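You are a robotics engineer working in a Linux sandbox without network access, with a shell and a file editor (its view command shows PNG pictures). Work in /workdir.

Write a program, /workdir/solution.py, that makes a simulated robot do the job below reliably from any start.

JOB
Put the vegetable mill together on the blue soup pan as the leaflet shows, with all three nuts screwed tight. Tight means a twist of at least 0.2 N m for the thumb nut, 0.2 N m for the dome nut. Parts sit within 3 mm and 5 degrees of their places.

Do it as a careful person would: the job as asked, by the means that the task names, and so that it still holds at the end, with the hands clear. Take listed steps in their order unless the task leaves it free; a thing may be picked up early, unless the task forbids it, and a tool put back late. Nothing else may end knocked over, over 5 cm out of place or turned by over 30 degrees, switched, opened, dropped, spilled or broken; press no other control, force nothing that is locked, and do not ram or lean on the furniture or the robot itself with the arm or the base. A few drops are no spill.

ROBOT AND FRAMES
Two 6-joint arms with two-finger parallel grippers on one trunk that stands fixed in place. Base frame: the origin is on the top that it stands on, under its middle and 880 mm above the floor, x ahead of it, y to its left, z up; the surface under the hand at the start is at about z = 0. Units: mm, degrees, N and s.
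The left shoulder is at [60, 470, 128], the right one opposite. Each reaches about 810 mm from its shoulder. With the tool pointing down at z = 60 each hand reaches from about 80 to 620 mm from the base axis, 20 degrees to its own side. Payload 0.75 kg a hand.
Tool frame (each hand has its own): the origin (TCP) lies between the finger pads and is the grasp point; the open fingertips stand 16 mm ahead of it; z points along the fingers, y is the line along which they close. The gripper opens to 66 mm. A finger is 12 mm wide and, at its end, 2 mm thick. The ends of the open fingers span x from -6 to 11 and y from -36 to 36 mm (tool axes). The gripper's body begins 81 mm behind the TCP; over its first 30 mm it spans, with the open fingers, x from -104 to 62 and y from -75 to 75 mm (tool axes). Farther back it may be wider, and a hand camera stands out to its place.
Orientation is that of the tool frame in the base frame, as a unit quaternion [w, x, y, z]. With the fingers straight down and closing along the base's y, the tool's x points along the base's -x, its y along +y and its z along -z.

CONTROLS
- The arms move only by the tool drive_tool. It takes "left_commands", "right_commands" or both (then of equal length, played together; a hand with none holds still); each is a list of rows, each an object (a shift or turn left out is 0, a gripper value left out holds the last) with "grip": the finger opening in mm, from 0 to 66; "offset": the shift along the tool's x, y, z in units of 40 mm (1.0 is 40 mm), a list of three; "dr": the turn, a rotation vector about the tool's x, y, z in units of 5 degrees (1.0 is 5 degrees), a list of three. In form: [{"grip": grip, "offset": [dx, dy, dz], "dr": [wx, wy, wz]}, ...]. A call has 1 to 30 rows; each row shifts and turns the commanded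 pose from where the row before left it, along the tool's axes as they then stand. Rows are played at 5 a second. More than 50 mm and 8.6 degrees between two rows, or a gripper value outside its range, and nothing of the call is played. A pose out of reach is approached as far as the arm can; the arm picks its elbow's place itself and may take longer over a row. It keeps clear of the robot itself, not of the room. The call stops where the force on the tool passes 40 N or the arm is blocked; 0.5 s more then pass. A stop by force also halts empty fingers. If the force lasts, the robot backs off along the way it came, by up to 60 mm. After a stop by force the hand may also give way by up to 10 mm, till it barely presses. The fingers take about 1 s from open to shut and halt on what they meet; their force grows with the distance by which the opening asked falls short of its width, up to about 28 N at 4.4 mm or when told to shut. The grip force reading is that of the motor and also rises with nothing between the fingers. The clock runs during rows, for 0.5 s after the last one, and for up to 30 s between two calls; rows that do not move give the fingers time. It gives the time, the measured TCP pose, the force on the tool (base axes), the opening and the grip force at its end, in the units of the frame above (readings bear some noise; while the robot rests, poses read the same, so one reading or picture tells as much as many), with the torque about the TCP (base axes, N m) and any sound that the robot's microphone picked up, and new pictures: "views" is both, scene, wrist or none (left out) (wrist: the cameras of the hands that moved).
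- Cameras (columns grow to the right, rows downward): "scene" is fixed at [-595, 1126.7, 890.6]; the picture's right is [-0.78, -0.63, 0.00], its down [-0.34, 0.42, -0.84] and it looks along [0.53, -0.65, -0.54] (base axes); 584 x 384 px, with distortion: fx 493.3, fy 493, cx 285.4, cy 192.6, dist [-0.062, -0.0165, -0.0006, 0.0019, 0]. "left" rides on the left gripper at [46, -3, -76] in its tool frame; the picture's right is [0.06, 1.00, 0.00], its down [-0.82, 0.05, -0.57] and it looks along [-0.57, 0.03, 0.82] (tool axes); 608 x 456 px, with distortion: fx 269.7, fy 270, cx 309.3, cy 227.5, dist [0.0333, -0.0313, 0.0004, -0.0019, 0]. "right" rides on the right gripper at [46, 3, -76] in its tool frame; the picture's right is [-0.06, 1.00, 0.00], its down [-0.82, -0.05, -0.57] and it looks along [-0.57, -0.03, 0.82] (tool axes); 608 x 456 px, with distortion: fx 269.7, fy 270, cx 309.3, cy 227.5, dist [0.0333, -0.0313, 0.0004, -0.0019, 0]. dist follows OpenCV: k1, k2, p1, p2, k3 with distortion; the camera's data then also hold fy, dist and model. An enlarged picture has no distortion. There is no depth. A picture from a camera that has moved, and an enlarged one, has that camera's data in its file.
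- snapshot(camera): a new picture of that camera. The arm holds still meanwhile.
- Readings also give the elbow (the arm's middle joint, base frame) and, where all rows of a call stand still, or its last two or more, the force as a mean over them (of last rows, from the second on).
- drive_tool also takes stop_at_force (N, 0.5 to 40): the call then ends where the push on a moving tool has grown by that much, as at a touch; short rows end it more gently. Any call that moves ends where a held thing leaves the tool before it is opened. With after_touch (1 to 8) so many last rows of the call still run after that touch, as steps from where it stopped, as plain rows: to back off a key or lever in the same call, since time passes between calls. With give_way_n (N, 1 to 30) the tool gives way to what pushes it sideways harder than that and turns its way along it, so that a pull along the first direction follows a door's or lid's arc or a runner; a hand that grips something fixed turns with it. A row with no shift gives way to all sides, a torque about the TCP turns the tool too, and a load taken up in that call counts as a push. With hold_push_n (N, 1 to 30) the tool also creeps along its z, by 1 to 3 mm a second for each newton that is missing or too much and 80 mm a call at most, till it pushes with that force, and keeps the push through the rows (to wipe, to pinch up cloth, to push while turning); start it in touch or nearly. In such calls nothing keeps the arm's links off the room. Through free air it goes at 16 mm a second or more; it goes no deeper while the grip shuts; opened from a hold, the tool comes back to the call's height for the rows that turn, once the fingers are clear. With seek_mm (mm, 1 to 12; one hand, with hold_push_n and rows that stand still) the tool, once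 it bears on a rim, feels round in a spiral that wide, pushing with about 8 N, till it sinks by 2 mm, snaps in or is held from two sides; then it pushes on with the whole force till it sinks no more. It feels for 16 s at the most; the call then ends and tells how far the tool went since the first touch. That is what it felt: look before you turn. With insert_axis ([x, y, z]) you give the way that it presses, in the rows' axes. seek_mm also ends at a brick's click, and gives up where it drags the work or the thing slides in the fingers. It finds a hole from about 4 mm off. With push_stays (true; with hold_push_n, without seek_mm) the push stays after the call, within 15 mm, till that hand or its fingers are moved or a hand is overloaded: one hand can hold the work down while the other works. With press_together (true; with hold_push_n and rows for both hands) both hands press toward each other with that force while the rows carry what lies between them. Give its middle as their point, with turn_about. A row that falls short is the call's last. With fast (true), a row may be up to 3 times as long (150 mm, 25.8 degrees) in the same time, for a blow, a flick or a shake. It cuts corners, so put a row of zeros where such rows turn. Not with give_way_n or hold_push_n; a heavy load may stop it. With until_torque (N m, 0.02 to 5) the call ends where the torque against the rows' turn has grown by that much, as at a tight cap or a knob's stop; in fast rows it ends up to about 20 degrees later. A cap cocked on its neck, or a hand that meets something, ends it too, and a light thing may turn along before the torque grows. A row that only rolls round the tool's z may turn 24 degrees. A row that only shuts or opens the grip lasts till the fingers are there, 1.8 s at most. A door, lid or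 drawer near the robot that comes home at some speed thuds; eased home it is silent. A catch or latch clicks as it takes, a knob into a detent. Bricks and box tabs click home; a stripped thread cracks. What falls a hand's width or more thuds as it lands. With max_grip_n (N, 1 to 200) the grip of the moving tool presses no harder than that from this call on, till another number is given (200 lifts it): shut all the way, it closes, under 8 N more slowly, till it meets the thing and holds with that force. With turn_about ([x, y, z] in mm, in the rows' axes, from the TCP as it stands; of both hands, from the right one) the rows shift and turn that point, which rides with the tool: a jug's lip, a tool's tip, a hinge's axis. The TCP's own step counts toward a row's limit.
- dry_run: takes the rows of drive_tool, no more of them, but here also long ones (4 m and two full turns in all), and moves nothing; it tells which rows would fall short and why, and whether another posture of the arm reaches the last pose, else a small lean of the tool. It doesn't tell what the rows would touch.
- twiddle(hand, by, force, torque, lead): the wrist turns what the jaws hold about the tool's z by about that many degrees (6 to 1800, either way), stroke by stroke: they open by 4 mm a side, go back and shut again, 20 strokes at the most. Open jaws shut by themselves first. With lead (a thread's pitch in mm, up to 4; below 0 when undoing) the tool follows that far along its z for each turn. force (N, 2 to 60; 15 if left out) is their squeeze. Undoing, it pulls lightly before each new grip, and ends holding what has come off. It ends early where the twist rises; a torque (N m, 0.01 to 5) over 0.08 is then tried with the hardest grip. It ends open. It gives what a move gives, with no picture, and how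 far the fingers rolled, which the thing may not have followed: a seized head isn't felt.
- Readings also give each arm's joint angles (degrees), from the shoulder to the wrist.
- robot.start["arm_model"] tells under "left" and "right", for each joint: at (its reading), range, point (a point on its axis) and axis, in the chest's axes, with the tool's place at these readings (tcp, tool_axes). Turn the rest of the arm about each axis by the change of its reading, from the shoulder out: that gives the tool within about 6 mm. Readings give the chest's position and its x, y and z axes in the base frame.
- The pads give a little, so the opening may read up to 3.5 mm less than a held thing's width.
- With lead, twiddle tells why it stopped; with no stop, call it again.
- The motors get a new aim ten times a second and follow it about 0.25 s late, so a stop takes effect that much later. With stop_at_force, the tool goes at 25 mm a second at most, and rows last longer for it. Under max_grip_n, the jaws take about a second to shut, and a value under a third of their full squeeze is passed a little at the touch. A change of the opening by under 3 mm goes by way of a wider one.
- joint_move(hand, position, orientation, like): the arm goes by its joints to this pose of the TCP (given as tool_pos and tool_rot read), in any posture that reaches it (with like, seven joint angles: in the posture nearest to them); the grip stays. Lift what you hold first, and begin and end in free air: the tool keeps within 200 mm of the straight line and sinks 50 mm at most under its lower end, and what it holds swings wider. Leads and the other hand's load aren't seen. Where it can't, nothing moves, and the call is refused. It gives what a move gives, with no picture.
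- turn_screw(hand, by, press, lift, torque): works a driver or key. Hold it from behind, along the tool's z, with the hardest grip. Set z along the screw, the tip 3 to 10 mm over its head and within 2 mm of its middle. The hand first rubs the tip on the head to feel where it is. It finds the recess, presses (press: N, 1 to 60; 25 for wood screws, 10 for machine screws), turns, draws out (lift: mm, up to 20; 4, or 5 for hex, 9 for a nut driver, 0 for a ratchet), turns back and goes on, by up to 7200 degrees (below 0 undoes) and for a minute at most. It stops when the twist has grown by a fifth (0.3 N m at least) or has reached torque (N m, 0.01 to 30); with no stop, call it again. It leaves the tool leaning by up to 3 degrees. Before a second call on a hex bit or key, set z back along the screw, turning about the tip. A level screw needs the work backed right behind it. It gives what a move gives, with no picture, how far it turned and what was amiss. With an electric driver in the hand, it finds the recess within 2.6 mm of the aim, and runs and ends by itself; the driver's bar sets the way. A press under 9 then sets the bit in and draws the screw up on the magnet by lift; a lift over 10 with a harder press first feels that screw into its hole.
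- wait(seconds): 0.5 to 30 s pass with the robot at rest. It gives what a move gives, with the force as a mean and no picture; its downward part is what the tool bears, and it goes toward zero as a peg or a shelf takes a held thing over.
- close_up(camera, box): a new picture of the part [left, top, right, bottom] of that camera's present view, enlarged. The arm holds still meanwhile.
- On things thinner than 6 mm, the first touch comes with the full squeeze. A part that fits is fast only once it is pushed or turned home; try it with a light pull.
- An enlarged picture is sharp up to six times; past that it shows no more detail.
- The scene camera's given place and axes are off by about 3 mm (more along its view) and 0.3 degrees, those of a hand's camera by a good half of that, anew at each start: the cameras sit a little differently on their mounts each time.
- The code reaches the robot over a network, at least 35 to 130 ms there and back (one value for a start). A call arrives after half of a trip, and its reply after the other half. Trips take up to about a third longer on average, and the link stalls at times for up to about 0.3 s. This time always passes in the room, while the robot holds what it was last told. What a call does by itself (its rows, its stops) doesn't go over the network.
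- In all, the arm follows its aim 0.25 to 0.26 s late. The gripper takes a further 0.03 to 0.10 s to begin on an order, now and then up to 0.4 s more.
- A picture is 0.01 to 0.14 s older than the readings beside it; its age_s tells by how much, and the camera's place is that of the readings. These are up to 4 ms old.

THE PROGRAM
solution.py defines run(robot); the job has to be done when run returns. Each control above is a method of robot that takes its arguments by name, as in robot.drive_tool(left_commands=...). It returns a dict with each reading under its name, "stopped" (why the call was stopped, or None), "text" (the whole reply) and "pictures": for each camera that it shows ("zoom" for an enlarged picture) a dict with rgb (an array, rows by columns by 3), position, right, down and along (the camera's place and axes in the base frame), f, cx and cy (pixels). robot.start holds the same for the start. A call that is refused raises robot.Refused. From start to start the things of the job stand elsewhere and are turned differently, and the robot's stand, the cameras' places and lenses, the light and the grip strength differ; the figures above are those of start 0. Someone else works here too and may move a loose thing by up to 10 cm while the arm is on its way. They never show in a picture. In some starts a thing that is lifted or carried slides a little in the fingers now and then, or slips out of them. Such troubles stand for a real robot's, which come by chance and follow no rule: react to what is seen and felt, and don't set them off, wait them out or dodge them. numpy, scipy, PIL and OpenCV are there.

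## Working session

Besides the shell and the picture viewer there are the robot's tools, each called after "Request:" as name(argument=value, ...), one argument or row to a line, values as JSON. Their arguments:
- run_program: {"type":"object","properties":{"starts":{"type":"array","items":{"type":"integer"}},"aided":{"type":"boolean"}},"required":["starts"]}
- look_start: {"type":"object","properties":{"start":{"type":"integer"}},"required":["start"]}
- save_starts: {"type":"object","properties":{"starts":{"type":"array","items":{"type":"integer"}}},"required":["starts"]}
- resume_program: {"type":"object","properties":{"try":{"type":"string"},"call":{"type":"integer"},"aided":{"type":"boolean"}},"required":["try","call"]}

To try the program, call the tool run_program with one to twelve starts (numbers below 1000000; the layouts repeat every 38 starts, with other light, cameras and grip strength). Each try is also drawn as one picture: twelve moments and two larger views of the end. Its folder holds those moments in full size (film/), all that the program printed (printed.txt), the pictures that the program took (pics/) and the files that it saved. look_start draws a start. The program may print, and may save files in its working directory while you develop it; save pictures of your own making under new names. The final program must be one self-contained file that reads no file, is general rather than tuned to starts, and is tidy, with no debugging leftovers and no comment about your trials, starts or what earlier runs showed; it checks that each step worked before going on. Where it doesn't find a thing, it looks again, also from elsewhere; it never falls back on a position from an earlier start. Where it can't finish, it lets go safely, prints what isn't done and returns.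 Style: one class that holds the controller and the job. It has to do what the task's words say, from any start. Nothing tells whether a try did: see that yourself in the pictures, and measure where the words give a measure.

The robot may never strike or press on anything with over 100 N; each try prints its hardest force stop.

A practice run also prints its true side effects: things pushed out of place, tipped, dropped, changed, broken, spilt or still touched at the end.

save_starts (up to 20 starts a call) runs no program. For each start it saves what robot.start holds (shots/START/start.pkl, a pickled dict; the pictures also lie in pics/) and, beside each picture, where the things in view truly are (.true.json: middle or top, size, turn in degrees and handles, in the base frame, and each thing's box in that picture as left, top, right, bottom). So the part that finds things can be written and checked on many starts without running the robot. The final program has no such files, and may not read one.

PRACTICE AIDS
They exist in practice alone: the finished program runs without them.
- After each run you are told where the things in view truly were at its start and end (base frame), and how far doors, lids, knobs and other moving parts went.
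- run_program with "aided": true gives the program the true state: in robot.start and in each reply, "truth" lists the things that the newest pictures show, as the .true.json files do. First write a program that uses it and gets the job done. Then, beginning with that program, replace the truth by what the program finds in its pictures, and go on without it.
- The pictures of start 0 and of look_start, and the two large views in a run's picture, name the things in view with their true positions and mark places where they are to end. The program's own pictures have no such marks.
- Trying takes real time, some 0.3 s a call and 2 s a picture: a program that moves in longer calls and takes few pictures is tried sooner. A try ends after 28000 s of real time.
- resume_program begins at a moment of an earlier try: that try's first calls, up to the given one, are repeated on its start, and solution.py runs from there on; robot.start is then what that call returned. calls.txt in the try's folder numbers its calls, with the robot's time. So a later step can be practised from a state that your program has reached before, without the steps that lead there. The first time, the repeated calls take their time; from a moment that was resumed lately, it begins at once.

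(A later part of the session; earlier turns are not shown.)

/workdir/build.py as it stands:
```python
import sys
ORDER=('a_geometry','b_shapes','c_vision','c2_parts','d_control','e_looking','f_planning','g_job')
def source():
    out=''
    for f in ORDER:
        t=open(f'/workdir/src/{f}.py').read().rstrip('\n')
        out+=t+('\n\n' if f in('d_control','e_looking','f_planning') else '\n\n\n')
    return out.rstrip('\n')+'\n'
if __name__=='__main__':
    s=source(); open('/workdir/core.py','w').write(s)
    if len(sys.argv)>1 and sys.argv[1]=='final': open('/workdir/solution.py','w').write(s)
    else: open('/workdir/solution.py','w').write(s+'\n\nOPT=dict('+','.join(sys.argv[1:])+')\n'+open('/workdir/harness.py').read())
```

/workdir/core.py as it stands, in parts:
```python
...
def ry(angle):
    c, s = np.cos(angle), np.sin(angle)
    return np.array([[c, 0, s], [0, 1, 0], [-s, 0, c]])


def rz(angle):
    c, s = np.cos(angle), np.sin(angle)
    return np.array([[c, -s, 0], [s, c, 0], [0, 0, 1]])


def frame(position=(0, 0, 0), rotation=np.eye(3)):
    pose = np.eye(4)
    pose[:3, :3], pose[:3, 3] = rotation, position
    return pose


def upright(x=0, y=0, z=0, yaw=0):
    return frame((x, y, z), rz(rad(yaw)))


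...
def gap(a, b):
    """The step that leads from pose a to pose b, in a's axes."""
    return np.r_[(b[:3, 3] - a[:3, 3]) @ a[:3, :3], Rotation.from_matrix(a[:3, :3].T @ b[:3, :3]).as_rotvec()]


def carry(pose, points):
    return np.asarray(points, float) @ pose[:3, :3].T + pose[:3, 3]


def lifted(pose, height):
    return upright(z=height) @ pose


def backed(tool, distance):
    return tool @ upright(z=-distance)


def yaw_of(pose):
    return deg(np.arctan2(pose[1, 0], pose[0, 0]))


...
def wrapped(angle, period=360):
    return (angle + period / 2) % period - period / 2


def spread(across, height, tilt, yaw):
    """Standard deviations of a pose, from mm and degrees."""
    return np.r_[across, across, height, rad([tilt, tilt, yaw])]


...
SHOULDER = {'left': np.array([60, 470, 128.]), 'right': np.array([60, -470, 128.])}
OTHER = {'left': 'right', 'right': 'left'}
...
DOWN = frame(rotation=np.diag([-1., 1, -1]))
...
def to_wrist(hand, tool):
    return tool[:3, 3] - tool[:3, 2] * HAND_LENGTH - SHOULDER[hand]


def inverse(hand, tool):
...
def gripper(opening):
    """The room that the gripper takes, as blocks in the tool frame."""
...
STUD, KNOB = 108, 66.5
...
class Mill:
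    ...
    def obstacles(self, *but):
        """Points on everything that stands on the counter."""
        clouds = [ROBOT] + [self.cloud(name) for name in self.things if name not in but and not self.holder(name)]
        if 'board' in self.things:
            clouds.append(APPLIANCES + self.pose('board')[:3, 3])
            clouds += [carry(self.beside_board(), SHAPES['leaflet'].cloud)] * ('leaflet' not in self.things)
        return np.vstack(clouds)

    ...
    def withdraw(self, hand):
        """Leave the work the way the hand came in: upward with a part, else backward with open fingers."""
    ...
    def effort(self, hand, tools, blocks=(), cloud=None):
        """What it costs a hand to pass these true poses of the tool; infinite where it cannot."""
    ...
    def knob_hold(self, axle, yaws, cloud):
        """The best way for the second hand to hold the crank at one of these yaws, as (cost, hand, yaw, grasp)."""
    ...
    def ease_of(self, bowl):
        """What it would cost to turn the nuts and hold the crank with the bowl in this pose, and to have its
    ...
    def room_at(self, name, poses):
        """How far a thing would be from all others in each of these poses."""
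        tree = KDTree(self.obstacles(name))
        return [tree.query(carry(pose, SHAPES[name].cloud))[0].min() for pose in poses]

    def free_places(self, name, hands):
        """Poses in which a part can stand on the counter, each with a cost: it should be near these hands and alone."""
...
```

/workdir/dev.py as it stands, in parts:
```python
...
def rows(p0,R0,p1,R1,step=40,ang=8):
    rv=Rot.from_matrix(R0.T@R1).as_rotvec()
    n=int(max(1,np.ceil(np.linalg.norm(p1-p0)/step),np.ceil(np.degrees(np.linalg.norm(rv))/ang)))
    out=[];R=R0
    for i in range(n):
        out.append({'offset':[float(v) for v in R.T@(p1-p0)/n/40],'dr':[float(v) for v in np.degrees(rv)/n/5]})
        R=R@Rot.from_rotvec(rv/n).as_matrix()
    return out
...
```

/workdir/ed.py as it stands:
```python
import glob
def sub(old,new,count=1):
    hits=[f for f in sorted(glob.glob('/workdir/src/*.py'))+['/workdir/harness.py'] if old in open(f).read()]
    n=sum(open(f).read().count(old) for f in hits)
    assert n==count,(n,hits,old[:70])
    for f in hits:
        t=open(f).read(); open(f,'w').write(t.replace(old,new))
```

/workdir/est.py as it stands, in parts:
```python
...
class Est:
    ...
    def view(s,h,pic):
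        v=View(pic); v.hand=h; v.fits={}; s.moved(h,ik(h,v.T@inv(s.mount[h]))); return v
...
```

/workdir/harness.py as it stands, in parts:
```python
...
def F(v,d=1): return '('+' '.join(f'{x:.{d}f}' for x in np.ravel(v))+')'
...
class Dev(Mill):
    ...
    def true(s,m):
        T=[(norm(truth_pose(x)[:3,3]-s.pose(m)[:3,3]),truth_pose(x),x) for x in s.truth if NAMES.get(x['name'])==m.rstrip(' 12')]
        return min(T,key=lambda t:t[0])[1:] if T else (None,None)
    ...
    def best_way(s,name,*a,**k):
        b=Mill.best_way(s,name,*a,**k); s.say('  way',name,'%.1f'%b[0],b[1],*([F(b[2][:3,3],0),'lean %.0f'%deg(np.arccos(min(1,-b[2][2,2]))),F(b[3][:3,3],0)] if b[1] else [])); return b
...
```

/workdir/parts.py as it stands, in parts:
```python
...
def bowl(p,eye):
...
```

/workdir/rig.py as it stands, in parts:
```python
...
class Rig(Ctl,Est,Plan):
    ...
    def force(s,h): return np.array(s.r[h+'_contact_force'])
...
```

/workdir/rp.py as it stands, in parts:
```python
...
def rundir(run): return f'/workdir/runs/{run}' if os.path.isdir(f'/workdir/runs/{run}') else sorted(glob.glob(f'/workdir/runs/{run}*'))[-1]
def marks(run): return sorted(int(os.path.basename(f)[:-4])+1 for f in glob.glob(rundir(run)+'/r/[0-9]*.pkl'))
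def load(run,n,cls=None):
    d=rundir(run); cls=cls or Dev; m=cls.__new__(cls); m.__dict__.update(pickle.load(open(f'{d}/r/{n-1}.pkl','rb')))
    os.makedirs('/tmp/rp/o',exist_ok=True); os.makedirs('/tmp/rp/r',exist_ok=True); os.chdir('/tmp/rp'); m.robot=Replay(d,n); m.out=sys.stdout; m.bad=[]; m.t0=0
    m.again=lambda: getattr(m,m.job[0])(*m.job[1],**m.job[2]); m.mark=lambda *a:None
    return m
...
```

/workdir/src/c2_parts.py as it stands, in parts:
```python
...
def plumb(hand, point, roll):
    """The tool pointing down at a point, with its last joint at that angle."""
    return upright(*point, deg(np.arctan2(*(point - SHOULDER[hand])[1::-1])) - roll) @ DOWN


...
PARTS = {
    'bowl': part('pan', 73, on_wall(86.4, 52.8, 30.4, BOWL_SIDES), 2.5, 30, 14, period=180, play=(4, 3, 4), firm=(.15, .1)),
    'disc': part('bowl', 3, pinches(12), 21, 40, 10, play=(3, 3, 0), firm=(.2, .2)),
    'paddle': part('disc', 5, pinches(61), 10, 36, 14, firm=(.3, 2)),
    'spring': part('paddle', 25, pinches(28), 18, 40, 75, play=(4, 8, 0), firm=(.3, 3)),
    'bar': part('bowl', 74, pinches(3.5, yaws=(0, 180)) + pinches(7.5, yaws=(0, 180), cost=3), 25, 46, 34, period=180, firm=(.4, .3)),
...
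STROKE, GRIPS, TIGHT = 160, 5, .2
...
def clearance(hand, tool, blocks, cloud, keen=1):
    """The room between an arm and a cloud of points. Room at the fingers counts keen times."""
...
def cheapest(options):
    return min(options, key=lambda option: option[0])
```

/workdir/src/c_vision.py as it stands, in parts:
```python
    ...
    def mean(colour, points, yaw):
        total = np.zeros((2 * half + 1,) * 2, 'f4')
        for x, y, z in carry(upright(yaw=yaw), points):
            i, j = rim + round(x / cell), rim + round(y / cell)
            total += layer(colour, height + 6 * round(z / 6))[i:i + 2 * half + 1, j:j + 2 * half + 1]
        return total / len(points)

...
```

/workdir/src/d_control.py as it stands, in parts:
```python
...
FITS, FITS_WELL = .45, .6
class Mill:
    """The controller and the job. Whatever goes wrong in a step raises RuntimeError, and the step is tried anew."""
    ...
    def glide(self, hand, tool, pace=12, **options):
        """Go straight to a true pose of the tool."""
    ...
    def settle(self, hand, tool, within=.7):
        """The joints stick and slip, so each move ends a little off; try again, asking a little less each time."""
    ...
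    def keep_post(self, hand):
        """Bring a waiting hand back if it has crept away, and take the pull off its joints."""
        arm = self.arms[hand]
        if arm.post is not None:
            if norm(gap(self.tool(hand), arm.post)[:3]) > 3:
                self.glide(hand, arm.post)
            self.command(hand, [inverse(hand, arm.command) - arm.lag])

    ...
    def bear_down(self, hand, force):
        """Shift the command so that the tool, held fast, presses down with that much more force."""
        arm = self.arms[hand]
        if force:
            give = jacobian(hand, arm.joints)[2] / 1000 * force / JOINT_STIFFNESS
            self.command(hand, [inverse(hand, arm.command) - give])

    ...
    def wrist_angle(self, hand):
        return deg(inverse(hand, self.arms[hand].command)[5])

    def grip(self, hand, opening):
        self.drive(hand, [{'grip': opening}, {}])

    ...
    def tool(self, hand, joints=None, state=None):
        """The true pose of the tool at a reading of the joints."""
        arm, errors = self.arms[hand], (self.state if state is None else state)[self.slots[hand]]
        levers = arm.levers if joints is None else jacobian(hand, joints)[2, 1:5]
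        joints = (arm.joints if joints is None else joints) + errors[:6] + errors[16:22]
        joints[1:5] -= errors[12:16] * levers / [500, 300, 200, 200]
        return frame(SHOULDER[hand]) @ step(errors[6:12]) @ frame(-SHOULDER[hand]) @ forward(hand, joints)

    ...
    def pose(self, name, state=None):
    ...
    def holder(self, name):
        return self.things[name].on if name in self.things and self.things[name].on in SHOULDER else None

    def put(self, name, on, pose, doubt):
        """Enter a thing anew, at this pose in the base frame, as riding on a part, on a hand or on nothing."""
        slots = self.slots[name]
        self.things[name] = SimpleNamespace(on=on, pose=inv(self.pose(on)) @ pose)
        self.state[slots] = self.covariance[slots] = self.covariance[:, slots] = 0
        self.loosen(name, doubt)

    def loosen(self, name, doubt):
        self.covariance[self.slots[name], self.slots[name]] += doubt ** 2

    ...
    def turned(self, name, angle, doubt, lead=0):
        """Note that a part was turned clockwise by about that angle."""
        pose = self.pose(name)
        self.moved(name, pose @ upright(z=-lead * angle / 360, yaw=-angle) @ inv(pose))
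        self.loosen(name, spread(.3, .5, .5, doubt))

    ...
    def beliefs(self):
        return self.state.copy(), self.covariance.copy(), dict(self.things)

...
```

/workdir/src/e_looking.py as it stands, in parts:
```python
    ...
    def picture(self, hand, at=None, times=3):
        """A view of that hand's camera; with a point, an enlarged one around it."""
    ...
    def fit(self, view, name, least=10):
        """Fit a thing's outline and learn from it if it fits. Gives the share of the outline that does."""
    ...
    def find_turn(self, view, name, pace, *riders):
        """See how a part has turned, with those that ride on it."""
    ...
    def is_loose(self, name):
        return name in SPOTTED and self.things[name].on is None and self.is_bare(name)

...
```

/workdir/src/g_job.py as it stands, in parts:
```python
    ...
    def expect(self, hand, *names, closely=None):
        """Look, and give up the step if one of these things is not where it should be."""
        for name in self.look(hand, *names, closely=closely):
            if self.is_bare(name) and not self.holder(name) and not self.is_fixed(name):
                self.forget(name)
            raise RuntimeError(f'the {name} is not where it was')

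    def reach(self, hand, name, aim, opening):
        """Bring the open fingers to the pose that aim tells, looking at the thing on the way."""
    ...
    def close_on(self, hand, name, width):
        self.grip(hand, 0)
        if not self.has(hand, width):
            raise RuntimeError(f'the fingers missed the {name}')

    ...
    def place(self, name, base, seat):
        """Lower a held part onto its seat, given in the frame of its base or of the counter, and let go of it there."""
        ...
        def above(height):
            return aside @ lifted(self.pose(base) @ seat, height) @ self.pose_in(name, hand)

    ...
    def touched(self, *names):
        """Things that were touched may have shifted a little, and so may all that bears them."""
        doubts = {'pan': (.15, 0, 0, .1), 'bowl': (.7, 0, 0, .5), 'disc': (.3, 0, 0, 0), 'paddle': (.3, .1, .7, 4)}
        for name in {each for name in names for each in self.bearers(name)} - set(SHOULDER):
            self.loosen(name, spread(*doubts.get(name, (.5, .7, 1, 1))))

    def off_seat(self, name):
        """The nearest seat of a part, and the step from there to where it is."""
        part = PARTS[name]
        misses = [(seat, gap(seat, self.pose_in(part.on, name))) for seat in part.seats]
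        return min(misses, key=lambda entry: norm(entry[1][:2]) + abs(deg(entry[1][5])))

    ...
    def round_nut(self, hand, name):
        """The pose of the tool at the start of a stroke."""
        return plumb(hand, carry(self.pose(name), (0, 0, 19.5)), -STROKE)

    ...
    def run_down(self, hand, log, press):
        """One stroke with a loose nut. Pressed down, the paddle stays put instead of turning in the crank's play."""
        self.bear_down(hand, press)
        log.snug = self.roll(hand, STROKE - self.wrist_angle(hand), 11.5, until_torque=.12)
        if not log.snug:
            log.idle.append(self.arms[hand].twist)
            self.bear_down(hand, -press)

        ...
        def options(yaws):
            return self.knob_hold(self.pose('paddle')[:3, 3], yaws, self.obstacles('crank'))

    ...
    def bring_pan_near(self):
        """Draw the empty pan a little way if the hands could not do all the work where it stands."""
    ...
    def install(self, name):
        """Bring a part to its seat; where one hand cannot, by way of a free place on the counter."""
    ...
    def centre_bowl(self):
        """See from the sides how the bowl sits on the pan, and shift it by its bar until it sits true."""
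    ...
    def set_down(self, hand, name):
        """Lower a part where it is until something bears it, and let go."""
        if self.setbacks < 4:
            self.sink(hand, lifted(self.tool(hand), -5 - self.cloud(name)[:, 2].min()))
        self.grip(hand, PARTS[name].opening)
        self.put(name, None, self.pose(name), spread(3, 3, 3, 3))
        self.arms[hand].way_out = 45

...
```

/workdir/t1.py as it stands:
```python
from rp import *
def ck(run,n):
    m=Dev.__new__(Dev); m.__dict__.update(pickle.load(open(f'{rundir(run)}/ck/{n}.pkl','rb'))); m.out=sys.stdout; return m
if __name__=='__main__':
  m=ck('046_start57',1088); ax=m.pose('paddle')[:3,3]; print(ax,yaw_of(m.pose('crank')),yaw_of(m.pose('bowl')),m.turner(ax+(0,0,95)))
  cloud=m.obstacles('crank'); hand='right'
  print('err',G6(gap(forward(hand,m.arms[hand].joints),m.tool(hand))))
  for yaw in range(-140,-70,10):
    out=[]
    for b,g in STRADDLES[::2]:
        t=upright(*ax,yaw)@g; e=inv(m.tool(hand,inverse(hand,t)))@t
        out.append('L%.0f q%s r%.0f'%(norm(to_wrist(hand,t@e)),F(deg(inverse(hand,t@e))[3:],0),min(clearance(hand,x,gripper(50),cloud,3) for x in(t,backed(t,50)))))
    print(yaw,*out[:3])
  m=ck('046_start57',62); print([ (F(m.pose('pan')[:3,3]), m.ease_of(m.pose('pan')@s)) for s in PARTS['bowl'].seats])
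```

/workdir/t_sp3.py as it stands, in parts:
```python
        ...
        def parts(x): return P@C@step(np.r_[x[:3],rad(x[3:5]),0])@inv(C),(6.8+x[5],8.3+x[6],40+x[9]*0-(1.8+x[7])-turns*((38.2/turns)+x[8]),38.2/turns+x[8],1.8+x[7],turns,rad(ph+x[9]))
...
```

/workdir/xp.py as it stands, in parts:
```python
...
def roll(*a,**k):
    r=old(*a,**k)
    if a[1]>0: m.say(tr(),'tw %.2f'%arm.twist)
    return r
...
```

```bash
cd /workdir && cat > t_held.py <<'E'
from rp import *
import io,collections
res=collections.defaultdict(list)
for r in sys.argv[1:]:
    log={int(l.split()[2]):l for l in open(rundir(r)+'/out.txt') if len(l.split())>2 and l.split()[1]=='look'}
    for n in marks(r):
        m=load(r,n)
        if m.job[0]!='look': continue
        names=m.job[1][1:]; name=names[0]
        if len(names)<2 or not m.holder(name) or name=='spring': continue
        row=[]
        for mode in (0,1):
            m=load(r,n); m.out=io.StringIO()
            if mode==0:
                h=m.holder; real=Mill.track
                def track(view,nm,m=m):
                    m.holder=lambda x:None
                    try: return real(m,view,nm)
                    finally: del m.holder
                m.track=track
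            m.flush=lambda *a:None
            m.again()
            B=m.true(name)[0]; W=m.true(names[1])[0]
            if B is None or W is None: break
            row.append((m.pose(name)[:3,3]-B[:3,3])-(m.pose(names[1])[:3,3]-W[:3,3]))
        if len(row)==2:
            res[name.rstrip(' 12')].append([norm(row[0][:2]),norm(row[1][:2]),abs(row[0][2]),abs(row[1][2])])
            if norm(row[0]-row[1])>1: print(r[-2:],n,name,F(row[0]),F(row[1]))
for k,v in res.items(): print(k,len(v),np.mean(v,0).round(2),np.max(v,0).round(1))
E
(timeout 550 python3 t_held.py 046_start39 046_start44 046_start48 > /tmp/h1 2>&1 &) ; timeout 550 python3 t_held.py 046_start52 046_start55 046_start57 046_start81 > /tmp/h2 2>&1; cat /tmp/h1 /tmp/h2
```

```text
39 328 bar (0.6 0.2 -0.3) (0.9 0.4 1.0)
48 1906 dome (0.3 -0.1 1.9) (1.6 -0.6 0.6)
bowl 9 [0.87 0.89 2.02 2.04] [1.6 1.5 4.7 4.7]
disc 9 [0.87 0.87 1.1  1.1 ] [1.5 1.5 2.8 2.8]
paddle 12 [1.2  1.23 0.89 0.89] [2.1 2.1 2.5 2.5]
bar 6 [0.63 0.69 0.74 0.86] [0.9 1.  2.2 2.2]
nut 16 [1.41 1.41 0.47 0.46] [3.6 3.6 2.  2. ]
crank 4 [1.19 1.29 2.24 2.47] [2.2 2.2 6.4 6.4]
dome 4 [0.6  1.12 1.06 0.63] [0.9 1.7 1.9 1.3]
52 71 bowl (-1.0 1.1 1.7) (0.3 0.5 0.4)
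55 87 disc (0.6 0.1 0.2) (0.0 -0.8 0.4)
55 244 bar (0.2 1.9 2.5) (0.3 0.4 1.9)
55 247 bar (-0.4 2.4 0.9) (-0.1 -0.0 0.6)
55 261 bar (-0.1 3.9 1.2) (0.2 1.3 0.8)
55 263 bar (-0.6 3.9 -0.3) (-0.2 0.7 -0.3)
55 278 bar (-0.7 3.8 -0.2) (-0.3 0.6 -0.4)
55 280 bar (-0.4 3.7 0.6) (-0.2 0.4 0.7)
55 302 bar (0.2 4.1 0.3) (0.5 0.6 0.4)
55 319 bar (-0.4 3.8 1.2) (-0.1 0.9 0.9)
55 322 bar (0.0 3.1 -0.5) (0.3 -0.3 -0.4)
55 338 bar (-0.3 4.0 -0.1) (0.0 0.6 -0.3)
55 340 bar (-0.5 4.1 1.0) (-0.2 0.2 1.3)
55 365 bar (-0.4 4.0 1.6) (-0.2 0.8 1.6)
57 1075 dome (-0.0 1.0 2.8) (0.3 0.5 1.0)
bowl 12 [1.13 1.05 2.89 2.79] [2.  2.  7.8 7.9]
disc 14 [0.65 0.7  1.41 1.42] [1.5 1.5 3.3 3.3]
paddle 12 [0.85 0.84 0.69 0.71] [1.9 1.9 1.6 1.7]
bar 20 [3.01 1.24 0.87 0.83] [4.3 4.3 3.2 3.2]
nut 18 [1.07 1.07 0.62 0.62] [2.4 2.4 1.7 1.7]
crank 8 [1.62 1.65 2.34 2.36] [ 3.8  3.8 10.7 10.7]
dome 8 [0.72 0.72 0.81 0.66] [1.5 1.5 2.8 1.3]
```

```bash
cd /workdir && python3 t1.py; cat > t_knob.py <<'E'
from t1 import *
m=ck('046_start57',1088); ax=m.pose('paddle')[:3,3]; cloud=m.obstacles('crank')
for hand in SHOULDER:
  print(hand,'turner',m.effort(hand,[plumb(hand,ax+(0,0,95+z),0) for z in (22,34)]))
hand='right'; rows=[]
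for dip in (-12,-4,4,12,20):
  for skew in (0,12,-12,24,-24,36,-36):
    g=frame((KNOB, 0, 110), rz(rad(180 + skew)) @ ry(rad(dip - 90))) @ backed(DOWN, 3) @ upright(yaw=180)
    for yaw in range(-150,-50,5):
        t=upright(*ax,yaw)@g; e=inv(m.tool(hand,inverse(hand,t)))@t; L=norm(to_wrist(hand,t@e)); q=deg(inverse(hand,t@e))
        if L<603: rows.append((dip,skew,yaw,round(L),q[3:].round(0),round(min(clearance(hand,x,gripper(50),cloud,3) for x in(t,backed(t,50)))),round(m.effort(hand,[t,backed(t,50)],gripper(50),cloud),1)))
for r in rows[:70]: print(r)
E
python3 t_knob.py
```

```text
[333.26374015 330.07247249  80.81835585] -124.28038715179086 88.64163305430012 (np.float64(3.806736293440833e-36), 'left')
err (2.7 -12.9 -9.9 2.0 -0.3 2.3)
-140 L684 q(-63 47 -115) r62 L636 q(-52 34 -127) r53 L747 q(-70 60 -108) r46
-130 L629 q(-53 35 -126) r42 L604 q(-37 21 -141) r27 L679 q(-64 48 -114) r60
-120 L602 q(-44 20 -134) r27 L596 q(2 10 179) r25 L626 q(-55 37 -124) r30
-110 L595 q(-6 9 -173) r26 L600 q(48 18 131) r12 L602 q(-47 22 -131) r27
-100 L600 q(45 17 135) r10 L618 q(56 34 125) r-14 L596 q(-13 10 -166) r25
-90 L620 q(54 33 126) r-17 L666 q(66 46 114) r-33 L602 q(38 17 142) r8
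-80 L671 q(65 44 115) r-31 L731 q(72 57 107) r-31 L626 q(52 32 128) r-18
[('(327.6 327.7 -0.1)', np.float64(4.310113930081679)), ('(327.6 327.7 -0.1)', np.float64(4.310113930081679))]
left turner 3.806736293440833e-36
right turner inf
(-12, 0, -125, 601, array([-125.,   28.,  -55.]), 6, np.float64(inf))
(-12, 0, -120, 593, array([-142.,   26.,  -38.]), -23, np.float64(inf))
(-12, 0, -115, 588, array([-158.,   25.,  -22.]), -34, np.float64(inf))
(-12, 0, -110, 586, array([-174.,   24.,   -5.]), -35, np.float64(inf))
(-12, 0, -105, 587, array([169.,  24.,  12.]), -31, np.float64(inf))
(-12, 0, -100, 591, array([153.,  25.,  28.]), -16, np.float64(inf))
(-12, 0, -95, 598, array([137.,  27.,  45.]), -35, np.float64(inf))
(-12, 12, -130, 596, array([-143.,   24.,  -37.]), 1, np.float64(inf))
(-12, 12, -125, 590, array([-161.,   23.,  -19.]), -26, np.float64(inf))
(-12, 12, -120, 588, array([-178.,   23.,   -1.]), -37, np.float64(inf))
(-12, 12, -115, 588, array([165.,  24.,  15.]), -38, np.float64(inf))
(-12, 12, -110, 591, array([150.,  26.,  31.]), -32, np.float64(inf))
(-12, 12, -105, 597, array([135.,  28.,  47.]), -34, np.float64(inf))
(-12, -12, -115, 601, array([-124.,   29.,  -56.]), -17, np.float64(inf))
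(-12, -12, -110, 593, array([-139.,   27.,  -40.]), -30, np.float64(inf))
(-12, -12, -105, 589, array([-155.,   25.,  -25.]), -34, np.float64(inf))
(-12, -12, -100, 587, array([-171.,   24.,   -9.]), -28, np.float64(inf))
(-12, -12, -95, 589, array([172.,  23.,   8.]), -2, np.float64(inf))
(-12, -12, -90, 593, array([155.,  24.,  26.]), -18, np.float64(inf))
(-12, -12, -85, 601, array([137.,  24.,  45.]), -33, np.float64(inf))
(-12, 24, -140, 600, array([-143.,   21.,  -37.]), 21, np.float64(inf))
(-12, 24, -135, 594, array([-163.,   21.,  -16.]), -3, np.float64(inf))
(-12, 24, -130, 591, array([178.,  22.,   3.]), -31, np.float64(inf))
(-12, 24, -125, 591, array([161.,  24.,  20.]), -37, np.float64(inf))
(-12, 24, -120, 594, array([146.,  26.,  35.]), -34, np.float64(inf))
(-12, 24, -115, 599, array([132.,  29.,  50.]), -36, np.float64(inf))
(-12, -24, -105, 602, array([-121.,   30.,  -60.]), -26, np.float64(inf))
(-12, -24, -100, 595, array([-136.,   27.,  -44.]), -30, np.float64(inf))
(-12, -24, -95, 592, array([-150.,   25.,  -29.]), -25, np.float64(inf))
(-12, -24, -90, 591, array([-166.,   23.,  -13.]), -1, np.float64(inf))
(-12, -24, -85, 593, array([176.,  21.,   5.]), 0, np.float64(inf))
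(-12, -24, -80, 598, array([156.,  21.,  25.]), -19, np.float64(inf))
(-12, 36, -145, 601, array([-166.,   17.,  -14.]), 11, np.float64(inf))
(-12, 36, -140, 597, array([173.,  19.,   8.]), -9, np.float64(inf))
(-12, 36, -135, 596, array([155.,  22.,  26.]), -38, np.float64(inf))
(-12, 36, -130, 598, array([140.,  25.,  41.]), -34, np.float64(inf))
(-12, -36, -90, 600, array([-130.,   26.,  -50.]), -23, np.float64(inf))
(-12, -36, -85, 597, array([-145.,   23.,  -35.]), -1, np.float64(inf))
(-12, -36, -80, 596, array([-161.,   20.,  -19.]), 9, np.float64(inf))
(-12, -36, -75, 599, array([180.,  18.,   1.]), 2, np.float64(inf))
(-4, 0, -125, 599, array([-108.,   24.,  -72.]), 8, np.float64(inf))
(-4, 0, -120, 591, array([-125.,   19.,  -54.]), -9, np.float64(inf))
(-4, 0, -115, 586, array([-146.,   16.,  -33.]), -15, inf)
(-4, 0, -110, 584, array([-172.,   14.,   -7.]), -17, np.float64(inf))
(-4, 0, -105, 585, array([161.,  15.,  19.]), -17, np.float64(inf))
(-4, 0, -100, 589, array([138.,  17.,  43.]), -8, np.float64(inf))
(-4, 0, -95, 595, array([119.,  21.,  62.]), -25, np.float64(inf))
(-4, 12, -135, 602, array([-104.,   21.,  -76.]), 33, np.float64(inf))
(-4, 12, -130, 593, array([-126.,   17.,  -53.]), 5, np.float64(inf))
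(-4, 12, -125, 588, array([-150.,   14.,  -29.]), -15, inf)
(-4, 12, -120, 585, array([-178.,   14.,   -2.]), -17, np.float64(inf))
(-4, 12, -115, 585, array([155.,  15.,  25.]), -18, np.float64(inf))
(-4, 12, -110, 589, array([134.,  19.,  46.]), -18, np.float64(inf))
(-4, 12, -105, 595, array([118.,  23.,  63.]), -23, np.float64(inf))
(-4, -12, -115, 598, array([-107.,   25.,  -72.]), -4, np.float64(inf))
(-4, -12, -110, 591, array([-123.,   20.,  -56.]), -10, np.float64(inf))
(-4, -12, -105, 586, array([-141.,   17.,  -37.]), -15, inf)
(-4, -12, -100, 585, array([-166.,   14.,  -13.]), -14, np.float64(inf))
(-4, -12, -95, 586, array([166.,  14.,  15.]), -2, np.float64(inf))
(-4, -12, -90, 591, array([139.,  16.,  41.]), -8, np.float64(inf))
(-4, -12, -85, 598, array([117.,  19.,  63.]), -27, np.float64(inf))
(-4, 24, -140, 598, array([-123.,   15.,  -57.]), 26, np.float64(inf))
(-4, 24, -135, 592, array([-153.,   12.,  -27.]), -2, np.float64(inf))
(-4, 24, -130, 589, array([175.,  12.,   5.]), -18, np.float64(inf))
(-4, 24, -125, 588, array([149.,  15.,  32.]), -19, inf)
(-4, 24, -120, 591, array([129.,  19.,  51.]), -19, np.float64(inf))
(-4, 24, -115, 597, array([114.,  24.,  66.]), -19, np.float64(inf))
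(-4, -24, -105, 600, array([-104.,   26.,  -75.]), -7, np.float64(inf))
(-4, -24, -100, 593, array([-119.,   21.,  -60.]), -13, np.float64(inf))
(-4, -24, -95, 589, array([-135.,   17.,  -44.]), -12, np.float64(inf))
```

```bash
cd /workdir && cp -r src src_046 && python3 - <<'E'
from ed import sub
# A: tightening
sub('''        """Run a nut down, stroke by stroke. A nut may bind before it is tight, so it has to bear more than the twist
        asked for in several grips."""
        arm, log, watched = self.arms[hand], self.nuts[name], ('bowl', 'crank')[:1 + (name == 'dome')]
        others = self.pose(watched[-1])
        self.reach(hand, name, lambda: self.round_nut(hand, name), 38)
        for _ in range(20):
            self.keep_post(OTHER[hand])
            self.close_on(hand, name, PARTS[name].width)
            start = deg(arm.joints[5])
            if log.snug:
                self.tighten(hand, log)
            else:
                self.run_down(hand, log, press=7 * (name == 'dome'))
            self.grip(hand, 38)
            self.turned(name, deg(arm.joints[5]) - start, 10, lead=1)
            self.touched(*watched)
            self.loosen('bowl', spread(1, 0, 0, 4) * log.snug)
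            self.roll(hand, -STROKE - self.wrist_angle(hand))
''','''        """Run a nut down, stroke by stroke, until it bears well over the twist asked for. The dome nut has to show that
        in two grips; as it nears the crank, the knob gets more room, so that the crank does not lag on its square."""
        arm, log, dome = self.arms[hand], self.nuts[name], name == 'dome'
        watched = ('bowl', 'crank')[:1 + dome]
        others = self.pose(watched[-1])
        self.reach(hand, name, lambda: self.round_nut(hand, name), 38)
        for _ in range(20):
            self.keep_post(OTHER[hand])
            if dome and len(log.idle) == 6:
                self.grip(OTHER[hand], 34)
            self.close_on(hand, name, PARTS[name].width)
            start, height = deg(arm.joints[5]), self.round_nut(hand, name)[2, 3]
            if log.snug:
                self.tighten(hand, log, 3 * dome, height - 3.5)
            else:
                self.run_down(hand, log, 7 * dome)
            self.grip(hand, 38)
            self.turned(name, deg(arm.joints[5]) - start, 10, lead=1)
            self.touched(*watched)
            self.loosen('bowl', spread(1, 0, 0, 4) * log.snug)
            self.glide(hand, lifted(self.tool(hand), height + 6 - self.tool(hand)[2, 3]))
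            self.roll(hand, -STROKE - self.wrist_angle(hand))
''')
sub('''            tight = sum(peak > .8 * TIGHT for peak in log.peaks) >= GRIPS and sorted(log.peaks)[-2] > TIGHT
            if tight and (miss[2] < 2.5 or len(log.idle) > 5):
                return
            if tight or norm(self.off_seat('bowl')[1][:2]) > 5 or abs(deg(gap(others, self.pose(watched[-1]))[5])) > 25:
                break
''','''            log.proofs *= miss[2] < 2.5 or len(log.idle) > 5
            if log.proofs > dome:
                return
            if norm(self.off_seat('bowl')[1][:2]) > 5 or abs(deg(gap(others, self.pose(watched[-1]))[5])) > 25:
                break
''')
sub('''        if not log.snug:
            log.idle.append(self.arms[hand].twist)
            self.bear_down(hand, -press)

    def tighten(self, hand, log):
        """Turn a snug nut on in small steps, until it holds or the fingers slip; note the most twist beyond friction."""
        arm, peak = self.arms[hand], 0
        self.bear_down(hand, 3)
        opening = arm.opening
        for _ in range(12):
            self.roll(hand, 4, rest=2)
            peak = max(peak, arm.twist - np.median(log.idle))
            if peak > 1.9 * TIGHT or abs(arm.opening - opening) > .8:
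                break
        self.bear_down(hand, -3)
        log.peaks.append(peak)
        log.snug = peak > .09
''','''        if not log.snug:
            log.idle.append(self.arms[hand].twist)
            log.steps = 0
            self.bear_down(hand, -press)

    def tighten(self, hand, log, press, lowest):
        """Turn a snug nut on in small steps, reading the twist beyond the wrist's own friction. The fingers slip over the
        nut's crests and bite between them; the longer they only slip, the less margin is asked for."""
        twists = [0]
        self.bear_down(hand, press)
        while len(twists) < (25 if max(twists) > .09 else 9):
            self.roll(hand, 4, rest=2)
            twists.append(self.arms[hand].twist - np.median(log.idle))
            log.steps += 1
            bears = np.mean(sorted(twists)[-2:]) > TIGHT * max(1.1, 1.6 - log.steps / 100)
            log.proofs += bears
            if bears or self.tool(hand)[2, 3] < lowest:
                break
        self.bear_down(hand, -press)
        log.snug = max(twists) > .09
''')
sub("SimpleNamespace(snug=False, idle=[.06], peaks=[])","SimpleNamespace(snug=False, idle=[.06], steps=0, proofs=0)")
sub("STROKE, GRIPS, TIGHT = 160, 5, .2","STROKE, TIGHT = 160, .2")
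sub("carry(self.pose(name), (0, 0, 19.5))","carry(self.pose(name), (0, 0, 21))")
sub('''        if norm(self.off_seat('bowl')[1][:2]) > 4:
            self.centre_bowl()''','''        miss = self.off_seat('bowl')[1]
        if norm(miss[:2]) > 4 or abs(deg(miss[5])) > 8:
            self.centre_bowl()''')
# spin
sub('''            self.roll(hand, angle, 8, until_torque=.25)
            self.turned('paddle', angle, 5)
            self.touched('dome')
            self.withdraw(hand)
            self.expect(hand, 'crank')
''','''            self.bear_down(hand, 3)
            if not self.roll(hand, angle, 8, until_torque=.25):
                self.bear_down(hand, -3)
            self.turned('paddle', angle, 5)
            self.touched('dome')
            self.withdraw(hand)
            across = self.wrist_angle(hand) + yaw_of(self.tool(hand)) - yaw_of(self.pose('crank')) - 90
            self.roll(hand, wrapped(across, 180) - self.wrist_angle(hand))
            self.expect(hand, 'crank')
''')
sub('''clockwise, so that the nut only gets tighter."""''','''clockwise, so that the nut only gets tighter,
        and pressing, so that the bowl stays on the pan. The crank is then looked at as it lies across the picture."""''')
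# looking
sub('''            quality = np.mean([self.fit(view, each, 25) for each in (*riders, name)])
''','''            qualities = [self.fit(view, each, 25) for each in (*riders, name)]
            quality = np.mean(qualities) * (qualities[0] >= FITS)
''')
sub('''        for name, count in counts.items():
            if self.is_loose(name) and view.fits''','''        if 'bar' in self.done and counts['bar'] >= 60 and view.fits['bar'] < FITS:
            self.find_turn(view, 'bowl', 10, 'bar')
        for name, count in counts.items():
            if self.is_loose(name) and view.fits''')
sub('''        """Fit a thing's outline and learn from it if it fits. Gives the share of the outline that does."""
        before = self.beliefs()
''','''        """Fit a thing's outline and learn from it if it fits. Gives the share of the outline that does; that of the
        mill's bowl, which is often steel against steel, counts more."""
        before, weight = self.beliefs(), 1.2 if name == 'bowl' and name in self.done else 1
''')
sub("quality = fit.quality if fit and","quality = weight * fit.quality if fit and")
# knob
sub('''STRADDLES = [((skew / 15) ** 2 + (12 - dip) / 8,
              frame((KNOB, 0, 110), rz(rad(180 + skew)) @ ry(rad(dip - 90))) @ backed(DOWN, 3) @ upright(yaw=180))
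             for skew in (0, 12, -12, 24, -24) for dip in (12, 4)]''','''STRADDLES = [((skew / 15) ** 2 + (12 - dip) / 8 + short,
              frame((KNOB, 0, 110), rz(rad(180 + skew)) @ ry(rad(dip - 90))) @ backed(DOWN, 3 + short) @ upright(yaw=180))
             for short in (0, 6) for skew in (0, 12, -12, 24, -24) for dip in (12, 4)]''')
sub("options(range(0, 360, 10))","options(range(0, 360, 5))")
# sink
sub("arm.opening, arm.twist = reply[hand + '_opening'], -torque @ tool[:3, 2]","arm.opening, arm.push, arm.twist = reply[hand + '_opening'], force[2], -torque @ tool[:3, 2]")
sub('''        tool, short = self.tool(hand), 0
        while (drop := min(2.5, tool[2, 3] - short - goal[2, 3] + 2)) > .5 and short < 3.2:''','''        arm, tool, short = self.arms[hand], self.tool(hand), 0
        while (drop := min(2.5, tool[2, 3] - short - goal[2, 3] + 2)) > .5 and short < (3.2 if arm.push > 5.5 else 6):''')
# pan
sub('''        self.pan_home = pan[:3, 3] if self.pan_home is None else self.pan_home
''','''        if self.pan_home is None or norm(pan[:3, 3] - self.pan_home) > 50:
            self.pan_home = pan[:3, 3]
''')
sub('''        goals = [pan] + [frame(self.pan_home + rz(rad(way))[:, 0] * distance, pan[:3, :3])
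                         for distance in (15, 30, 43) for way in range(0, 360, 20)]
        _, goal = cheapest([(min(self.ease_of(goal @ seat) for seat in PARTS['bowl'].seats)
                             + (goal is not pan) * 4 + norm(goal[:3, 3] - pan[:3, 3]) / 20, goal)
                            for goal, room in zip(goals, self.room_at('pan', goals)) if room > 7 or goal is pan])
        if goal is not pan:
''','''        best = min(self.ease_of(pan @ seat) for seat in PARTS['bowl'].seats), pan
        for distance, way in product((15, 30, 43, 70, 100), range(0, 360, 20)):
            goal = frame(self.pan_home + rz(rad(way))[:, 0] * distance, pan[:3, :3])
            price = (4 if distance < 50 else 40) + norm(goal[:3, 3] - pan[:3, 3]) / 20
            if price < best[0] and self.room_at('pan', [goal])[0] > 7:
                best = cheapest([best, *((price + self.ease_of(goal @ seat), goal) for seat in PARTS['bowl'].seats)])
        if (goal := best[1]) is not pan:
            if hand := self.holder('bowl'):
                self.place('bowl', None, self.arms[hand].taken_from)
''')
sub('''        self.put(name, hand, self.pose(name), spread(1 + lever / 40, 1 + lever / 40, 2, 2))
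''','''        self.arms[hand].taken_from = self.pose(name)
        self.put(name, hand, self.pose(name), spread(1 + lever / 40, 1 + lever / 40, 2, 2))
''')
sub('''        for hand in SHOULDER:
            if name := self.load(hand):
                seat = self.best_way(name, self.free_places(name, [hand]), (), PARTS[name].opening, 10)[3]
                if seat is not None and self.setbacks < 2:
                    self.place(name, None, seat)
                else:
                    self.set_down(hand, name)
''','''        for hand, arm in self.arms.items():
            if (name := self.load(hand)) and self.setbacks < 2:
                self.place(name, None, arm.taken_from)
            elif name:
                self.set_down(hand, name)
''')
sub('"""Put down whatever is still held, and take both hands away."""','"""Put back whatever is still held, and take both hands away."""')
sub('''        broad = name in ('bowl', 'disc', 'paddle')
''','''        broad, planned = name in ('bowl', 'disc', 'paddle'), self.pose(base)
''')
sub('''            self.settle(hand, above(entry + height), .6''','''            if norm(gap(planned, self.pose(base))[:3]) > 20:
                raise RuntimeError(f'the {base} has moved')
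            self.settle(hand, above(entry + height), .6''')
sub('''    def fit_crank(self):''','''    def fit_bowl(self):
        self.bring_pan_near()
        self.install('bowl')

    def fit_crank(self):''')
sub('''('bring the pan within reach', self.bring_pan_near),
                *[(f'put the {name} in place', self.install, name) for name in ('bowl', 'disc', 'paddle', 'spring', 'bar')],''','''('put the bowl on the pan', self.fit_bowl),
                *[(f'put the {name} in place', self.install, name) for name in ('disc', 'paddle', 'spring', 'bar')],''')
sub('''    def free_places(self, name, hands):
        """Poses in which a part can stand on the counter, each with a cost: it should be near these hands and alone."""''','''    def free_places(self, name):
        """Poses in which a part can stand on the counter, each with a cost: it should be near both hands and alone."""''')
sub("/ 25 for hand in hands))","/ 25 for hand in SHOULDER))")
sub("self.free_places(name, SHOULDER)","self.free_places(name)")
E
python3 build.py bad=6 && cat > t_knob.py <<'E'
from t1 import *
import time
m=ck('046_start57',1088); ax=m.pose('paddle')[:3,3]; cloud=m.obstacles('crank')
for yaw in range(-150,-70,5): print(yaw,'%.1f'%m.knob_hold(ax,[yaw],cloud)[0],end=' | ')
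print()
class S(Exception): pass
def slide(name,goal,*a): raise S(F(goal[:3,3]))
for r,n in (('046_start57',62),('046_start59',62),('046_start44',None),('046_start48',None),('046_start52',None),('046_start55',None),('046_start39',None),('046_start81',None)):
    if n is None: n=[int(l.split()[0]) for l in open(rundir(r)+'/out.txt') if 'STEP bring' in l][0]
    m=ck(r,n); m.slide=slide; m.need=lambda *a:None; t=time.time()
    try: m.bring_pan_near(); print(r,'stays',end=' ')
    except S as e: print(r,e,end=' ')
    print(F(m.pose('pan')[:3,3]),'%.1fs'%(time.time()-t))
m=ck('046_start59',62); m.put('pan',None,upright(353,372,0,-4),spread(1,1,1,1)); m.slide=slide; m.need=lambda *a:None
try: m.bring_pan_near(); print('stays')
except S as e: print(e)
E
python3 t_knob.py
```

```text
-150 inf | -145 inf | -140 inf | -135 inf | -130 11.5 | -125 inf | -120 10.1 | -115 inf | -110 10.6 | -105 inf | -100 13.3 | -95 inf | -90 inf | -85 inf | -80 inf | -75 inf | 
046_start57 stays (327.6 327.7 -0.1) 0.1s
046_start59 (285.8 347.6 0.0) (293.2 389.9 0.0) 2.1s
046_start44 (298.7 332.0 0.0) (306.1 374.4 0.0) 2.4s
046_start48 stays (304.1 322.5 0.0) 0.1s
046_start52 stays (370.8 239.9 0.1) 0.0s
046_start55 stays (359.8 38.9 0.0) 0.0s
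046_start39 stays (330.2 180.8 0.0) 0.0s
046_start81 stays (310.2 247.3 0.0) 0.0s
(331.5 334.8 0.0)
```

```bash
cd /workdir && python3 - <<'E'
from ed import sub
sub("for short in (0, 6) for skew in (0, 12, -12, 24, -24) for dip in (12, 4)]","for short in (0, 6) for skew in sorted(range(-24, 25, 6), key=abs) for dip in (12, 4)]")
sub('''            cost += self.knob_hold(carry(bowl, (0, 0, 8)), range(0, 360, 15), cloud)[0]''','''            cost += self.knob_hold(bowl[:3, 3] + (3, 7 * np.sign(bowl[1, 3]), 8), range(0, 360, 15), cloud)[0]''')
sub('''        """What it would cost to turn the nuts and hold the crank with the bowl in this pose, and to have its
        handle over the other parts."""''','''        """What it would cost to turn the nuts and to hold the crank, with some reach to spare, with the bowl in this
        pose, and to have its handle over the other parts."""''')
E
python3 t_knob.py; cat t_plan.py | head -40
```

```text
-150 inf | -145 inf | -140 inf | -135 12.3 | -130 11.5 | -125 10.1 | -120 10.1 | -115 10.0 | -110 10.6 | -105 8.5 | -100 13.3 | -95 14.5 | -90 inf | -85 inf | -80 inf | -75 inf | 
046_start57 stays (327.6 327.7 -0.1) 3.2s
046_start59 (285.8 347.6 0.0) (293.2 389.9 0.0) 3.1s
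046_start44 (298.7 332.0 0.0) (306.1 374.4 0.0) 3.9s
046_start48 stays (304.1 322.5 0.0) 0.2s
046_start52 stays (370.8 239.9 0.1) 0.0s
046_start55 stays (359.8 38.9 0.0) 0.0s
046_start39 stays (330.2 180.8 0.0) 0.0s
046_start81 stays (310.2 247.3 0.0) 0.0s
(331.5 334.8 0.0)
import os; os.environ['OMP_NUM_THREADS']='1'
import pickle,sys,time,build
from parts import start_truth
exec(build.source())
class R: pass
class P(Mill):
    def pick(s,hand,name,grasp):
        s.go(hand,backed(s.pose(name)@grasp,50)); s.arms[hand].joints=inverse(hand,within_reach(hand,lifted(s.pose(name)@grasp,45))); s.note_joints(hand,s.arms[hand].joints)
        s.arms[hand].opening=PARTS[name].width; s.things[name]=SimpleNamespace(on=hand,pose=inv(grasp)); s.log.append(f'{name[:2]}{name[-1] if name in NUTS else ""}:{hand[0]}{deg(np.arccos(-grasp[2,2])):.0f}/{s.c:.0f}')
    def best_way(s,name,seats,*a,**k):
        b=Mill.best_way(s,name,seats,*a,**k); s.c=b[0] if s.c is None else s.c; return b
    def next_move(s,n): s.c=None; return Mill.next_move(s,n)
    c=0
    def go(s,hand,T):
        o=OTHER[hand]; s.note_joints(o,inverse(o,frame(SHOULDER[o]*(3,.85,2.55))@DOWN))
        p=s.route(hand,T); s.log+=['~%d'%len(p)]*(len(p)!=4); s.note_joints(hand,p[-1])
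    def place(s,name,base,seat):
        entry=PARTS[name].entry if base else 6
        h=s.holder(name); T=s.pose(base)@seat@s.pose_in(name,h); s.go(h,lifted(T,entry+28)); s.things[name]=SimpleNamespace(on=base,pose=seat); s.note_joints(h,inverse(h,within_reach(h,backed(T,45)))); s.arms[h].opening=44
        if not base: s.log.append('STAGE(%d,%d)'%tuple(seat[:2,3]))
    def slide(s,name,goal,by,grasps,width,opening):
        b=s.best_way(by,[(0,goal)],grasps,opening,10); s.log.append('DRAG(%d,%d)/%.0f'%(*(goal-s.pose('pan'))[:2,3],b[0])); s.things['pan'].pose=goal
    def need(s,*n): pass
for st in map(int,sys.argv[1:]):
    r=R(); r.start=pickle.load(open(f'shots/{st}/start.pkl','rb')); m=P(r); m.log=[]; t=time.time()
    T=start_truth(st)
    for n,O in T.items(): m.put(n.replace('nut','nut '),None,O,spread(1,1,1,1))
    if 'board' not in T: print(st,'no board'); continue
    try:
        m.bring_pan_near()
        for n in PARTS:
            if n in m.things: m.install(n)
            if n=='bowl': m.log.append('ease %.1f'%m.ease_of(m.pose('bowl')))
        c=m.knob_hold(m.pose('paddle')[:3,3],[yaw_of(m.pose('crank'))],m.obstacles('crank'))[0]
        c,h,y,k=m.knob_hold(m.pose('paddle')[:3,3],range(0,360,10),m.obstacles('crank')); m.log.append('hold %.1f'%c); m.go(h,backed(upright(*m.pose('paddle')[:3,3],y)@k,50))
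        m.log.append('slide %.0f'%m.best_way('bar',[(0,m.pose('bar'))],BESIDE_HUB,46,10)[0])
    except RuntimeError as e: m.log.append('FAIL '+str(e))
    print(st,'%.0fs'%(time.time()-t),' '.join(m.log),flush=True)
```

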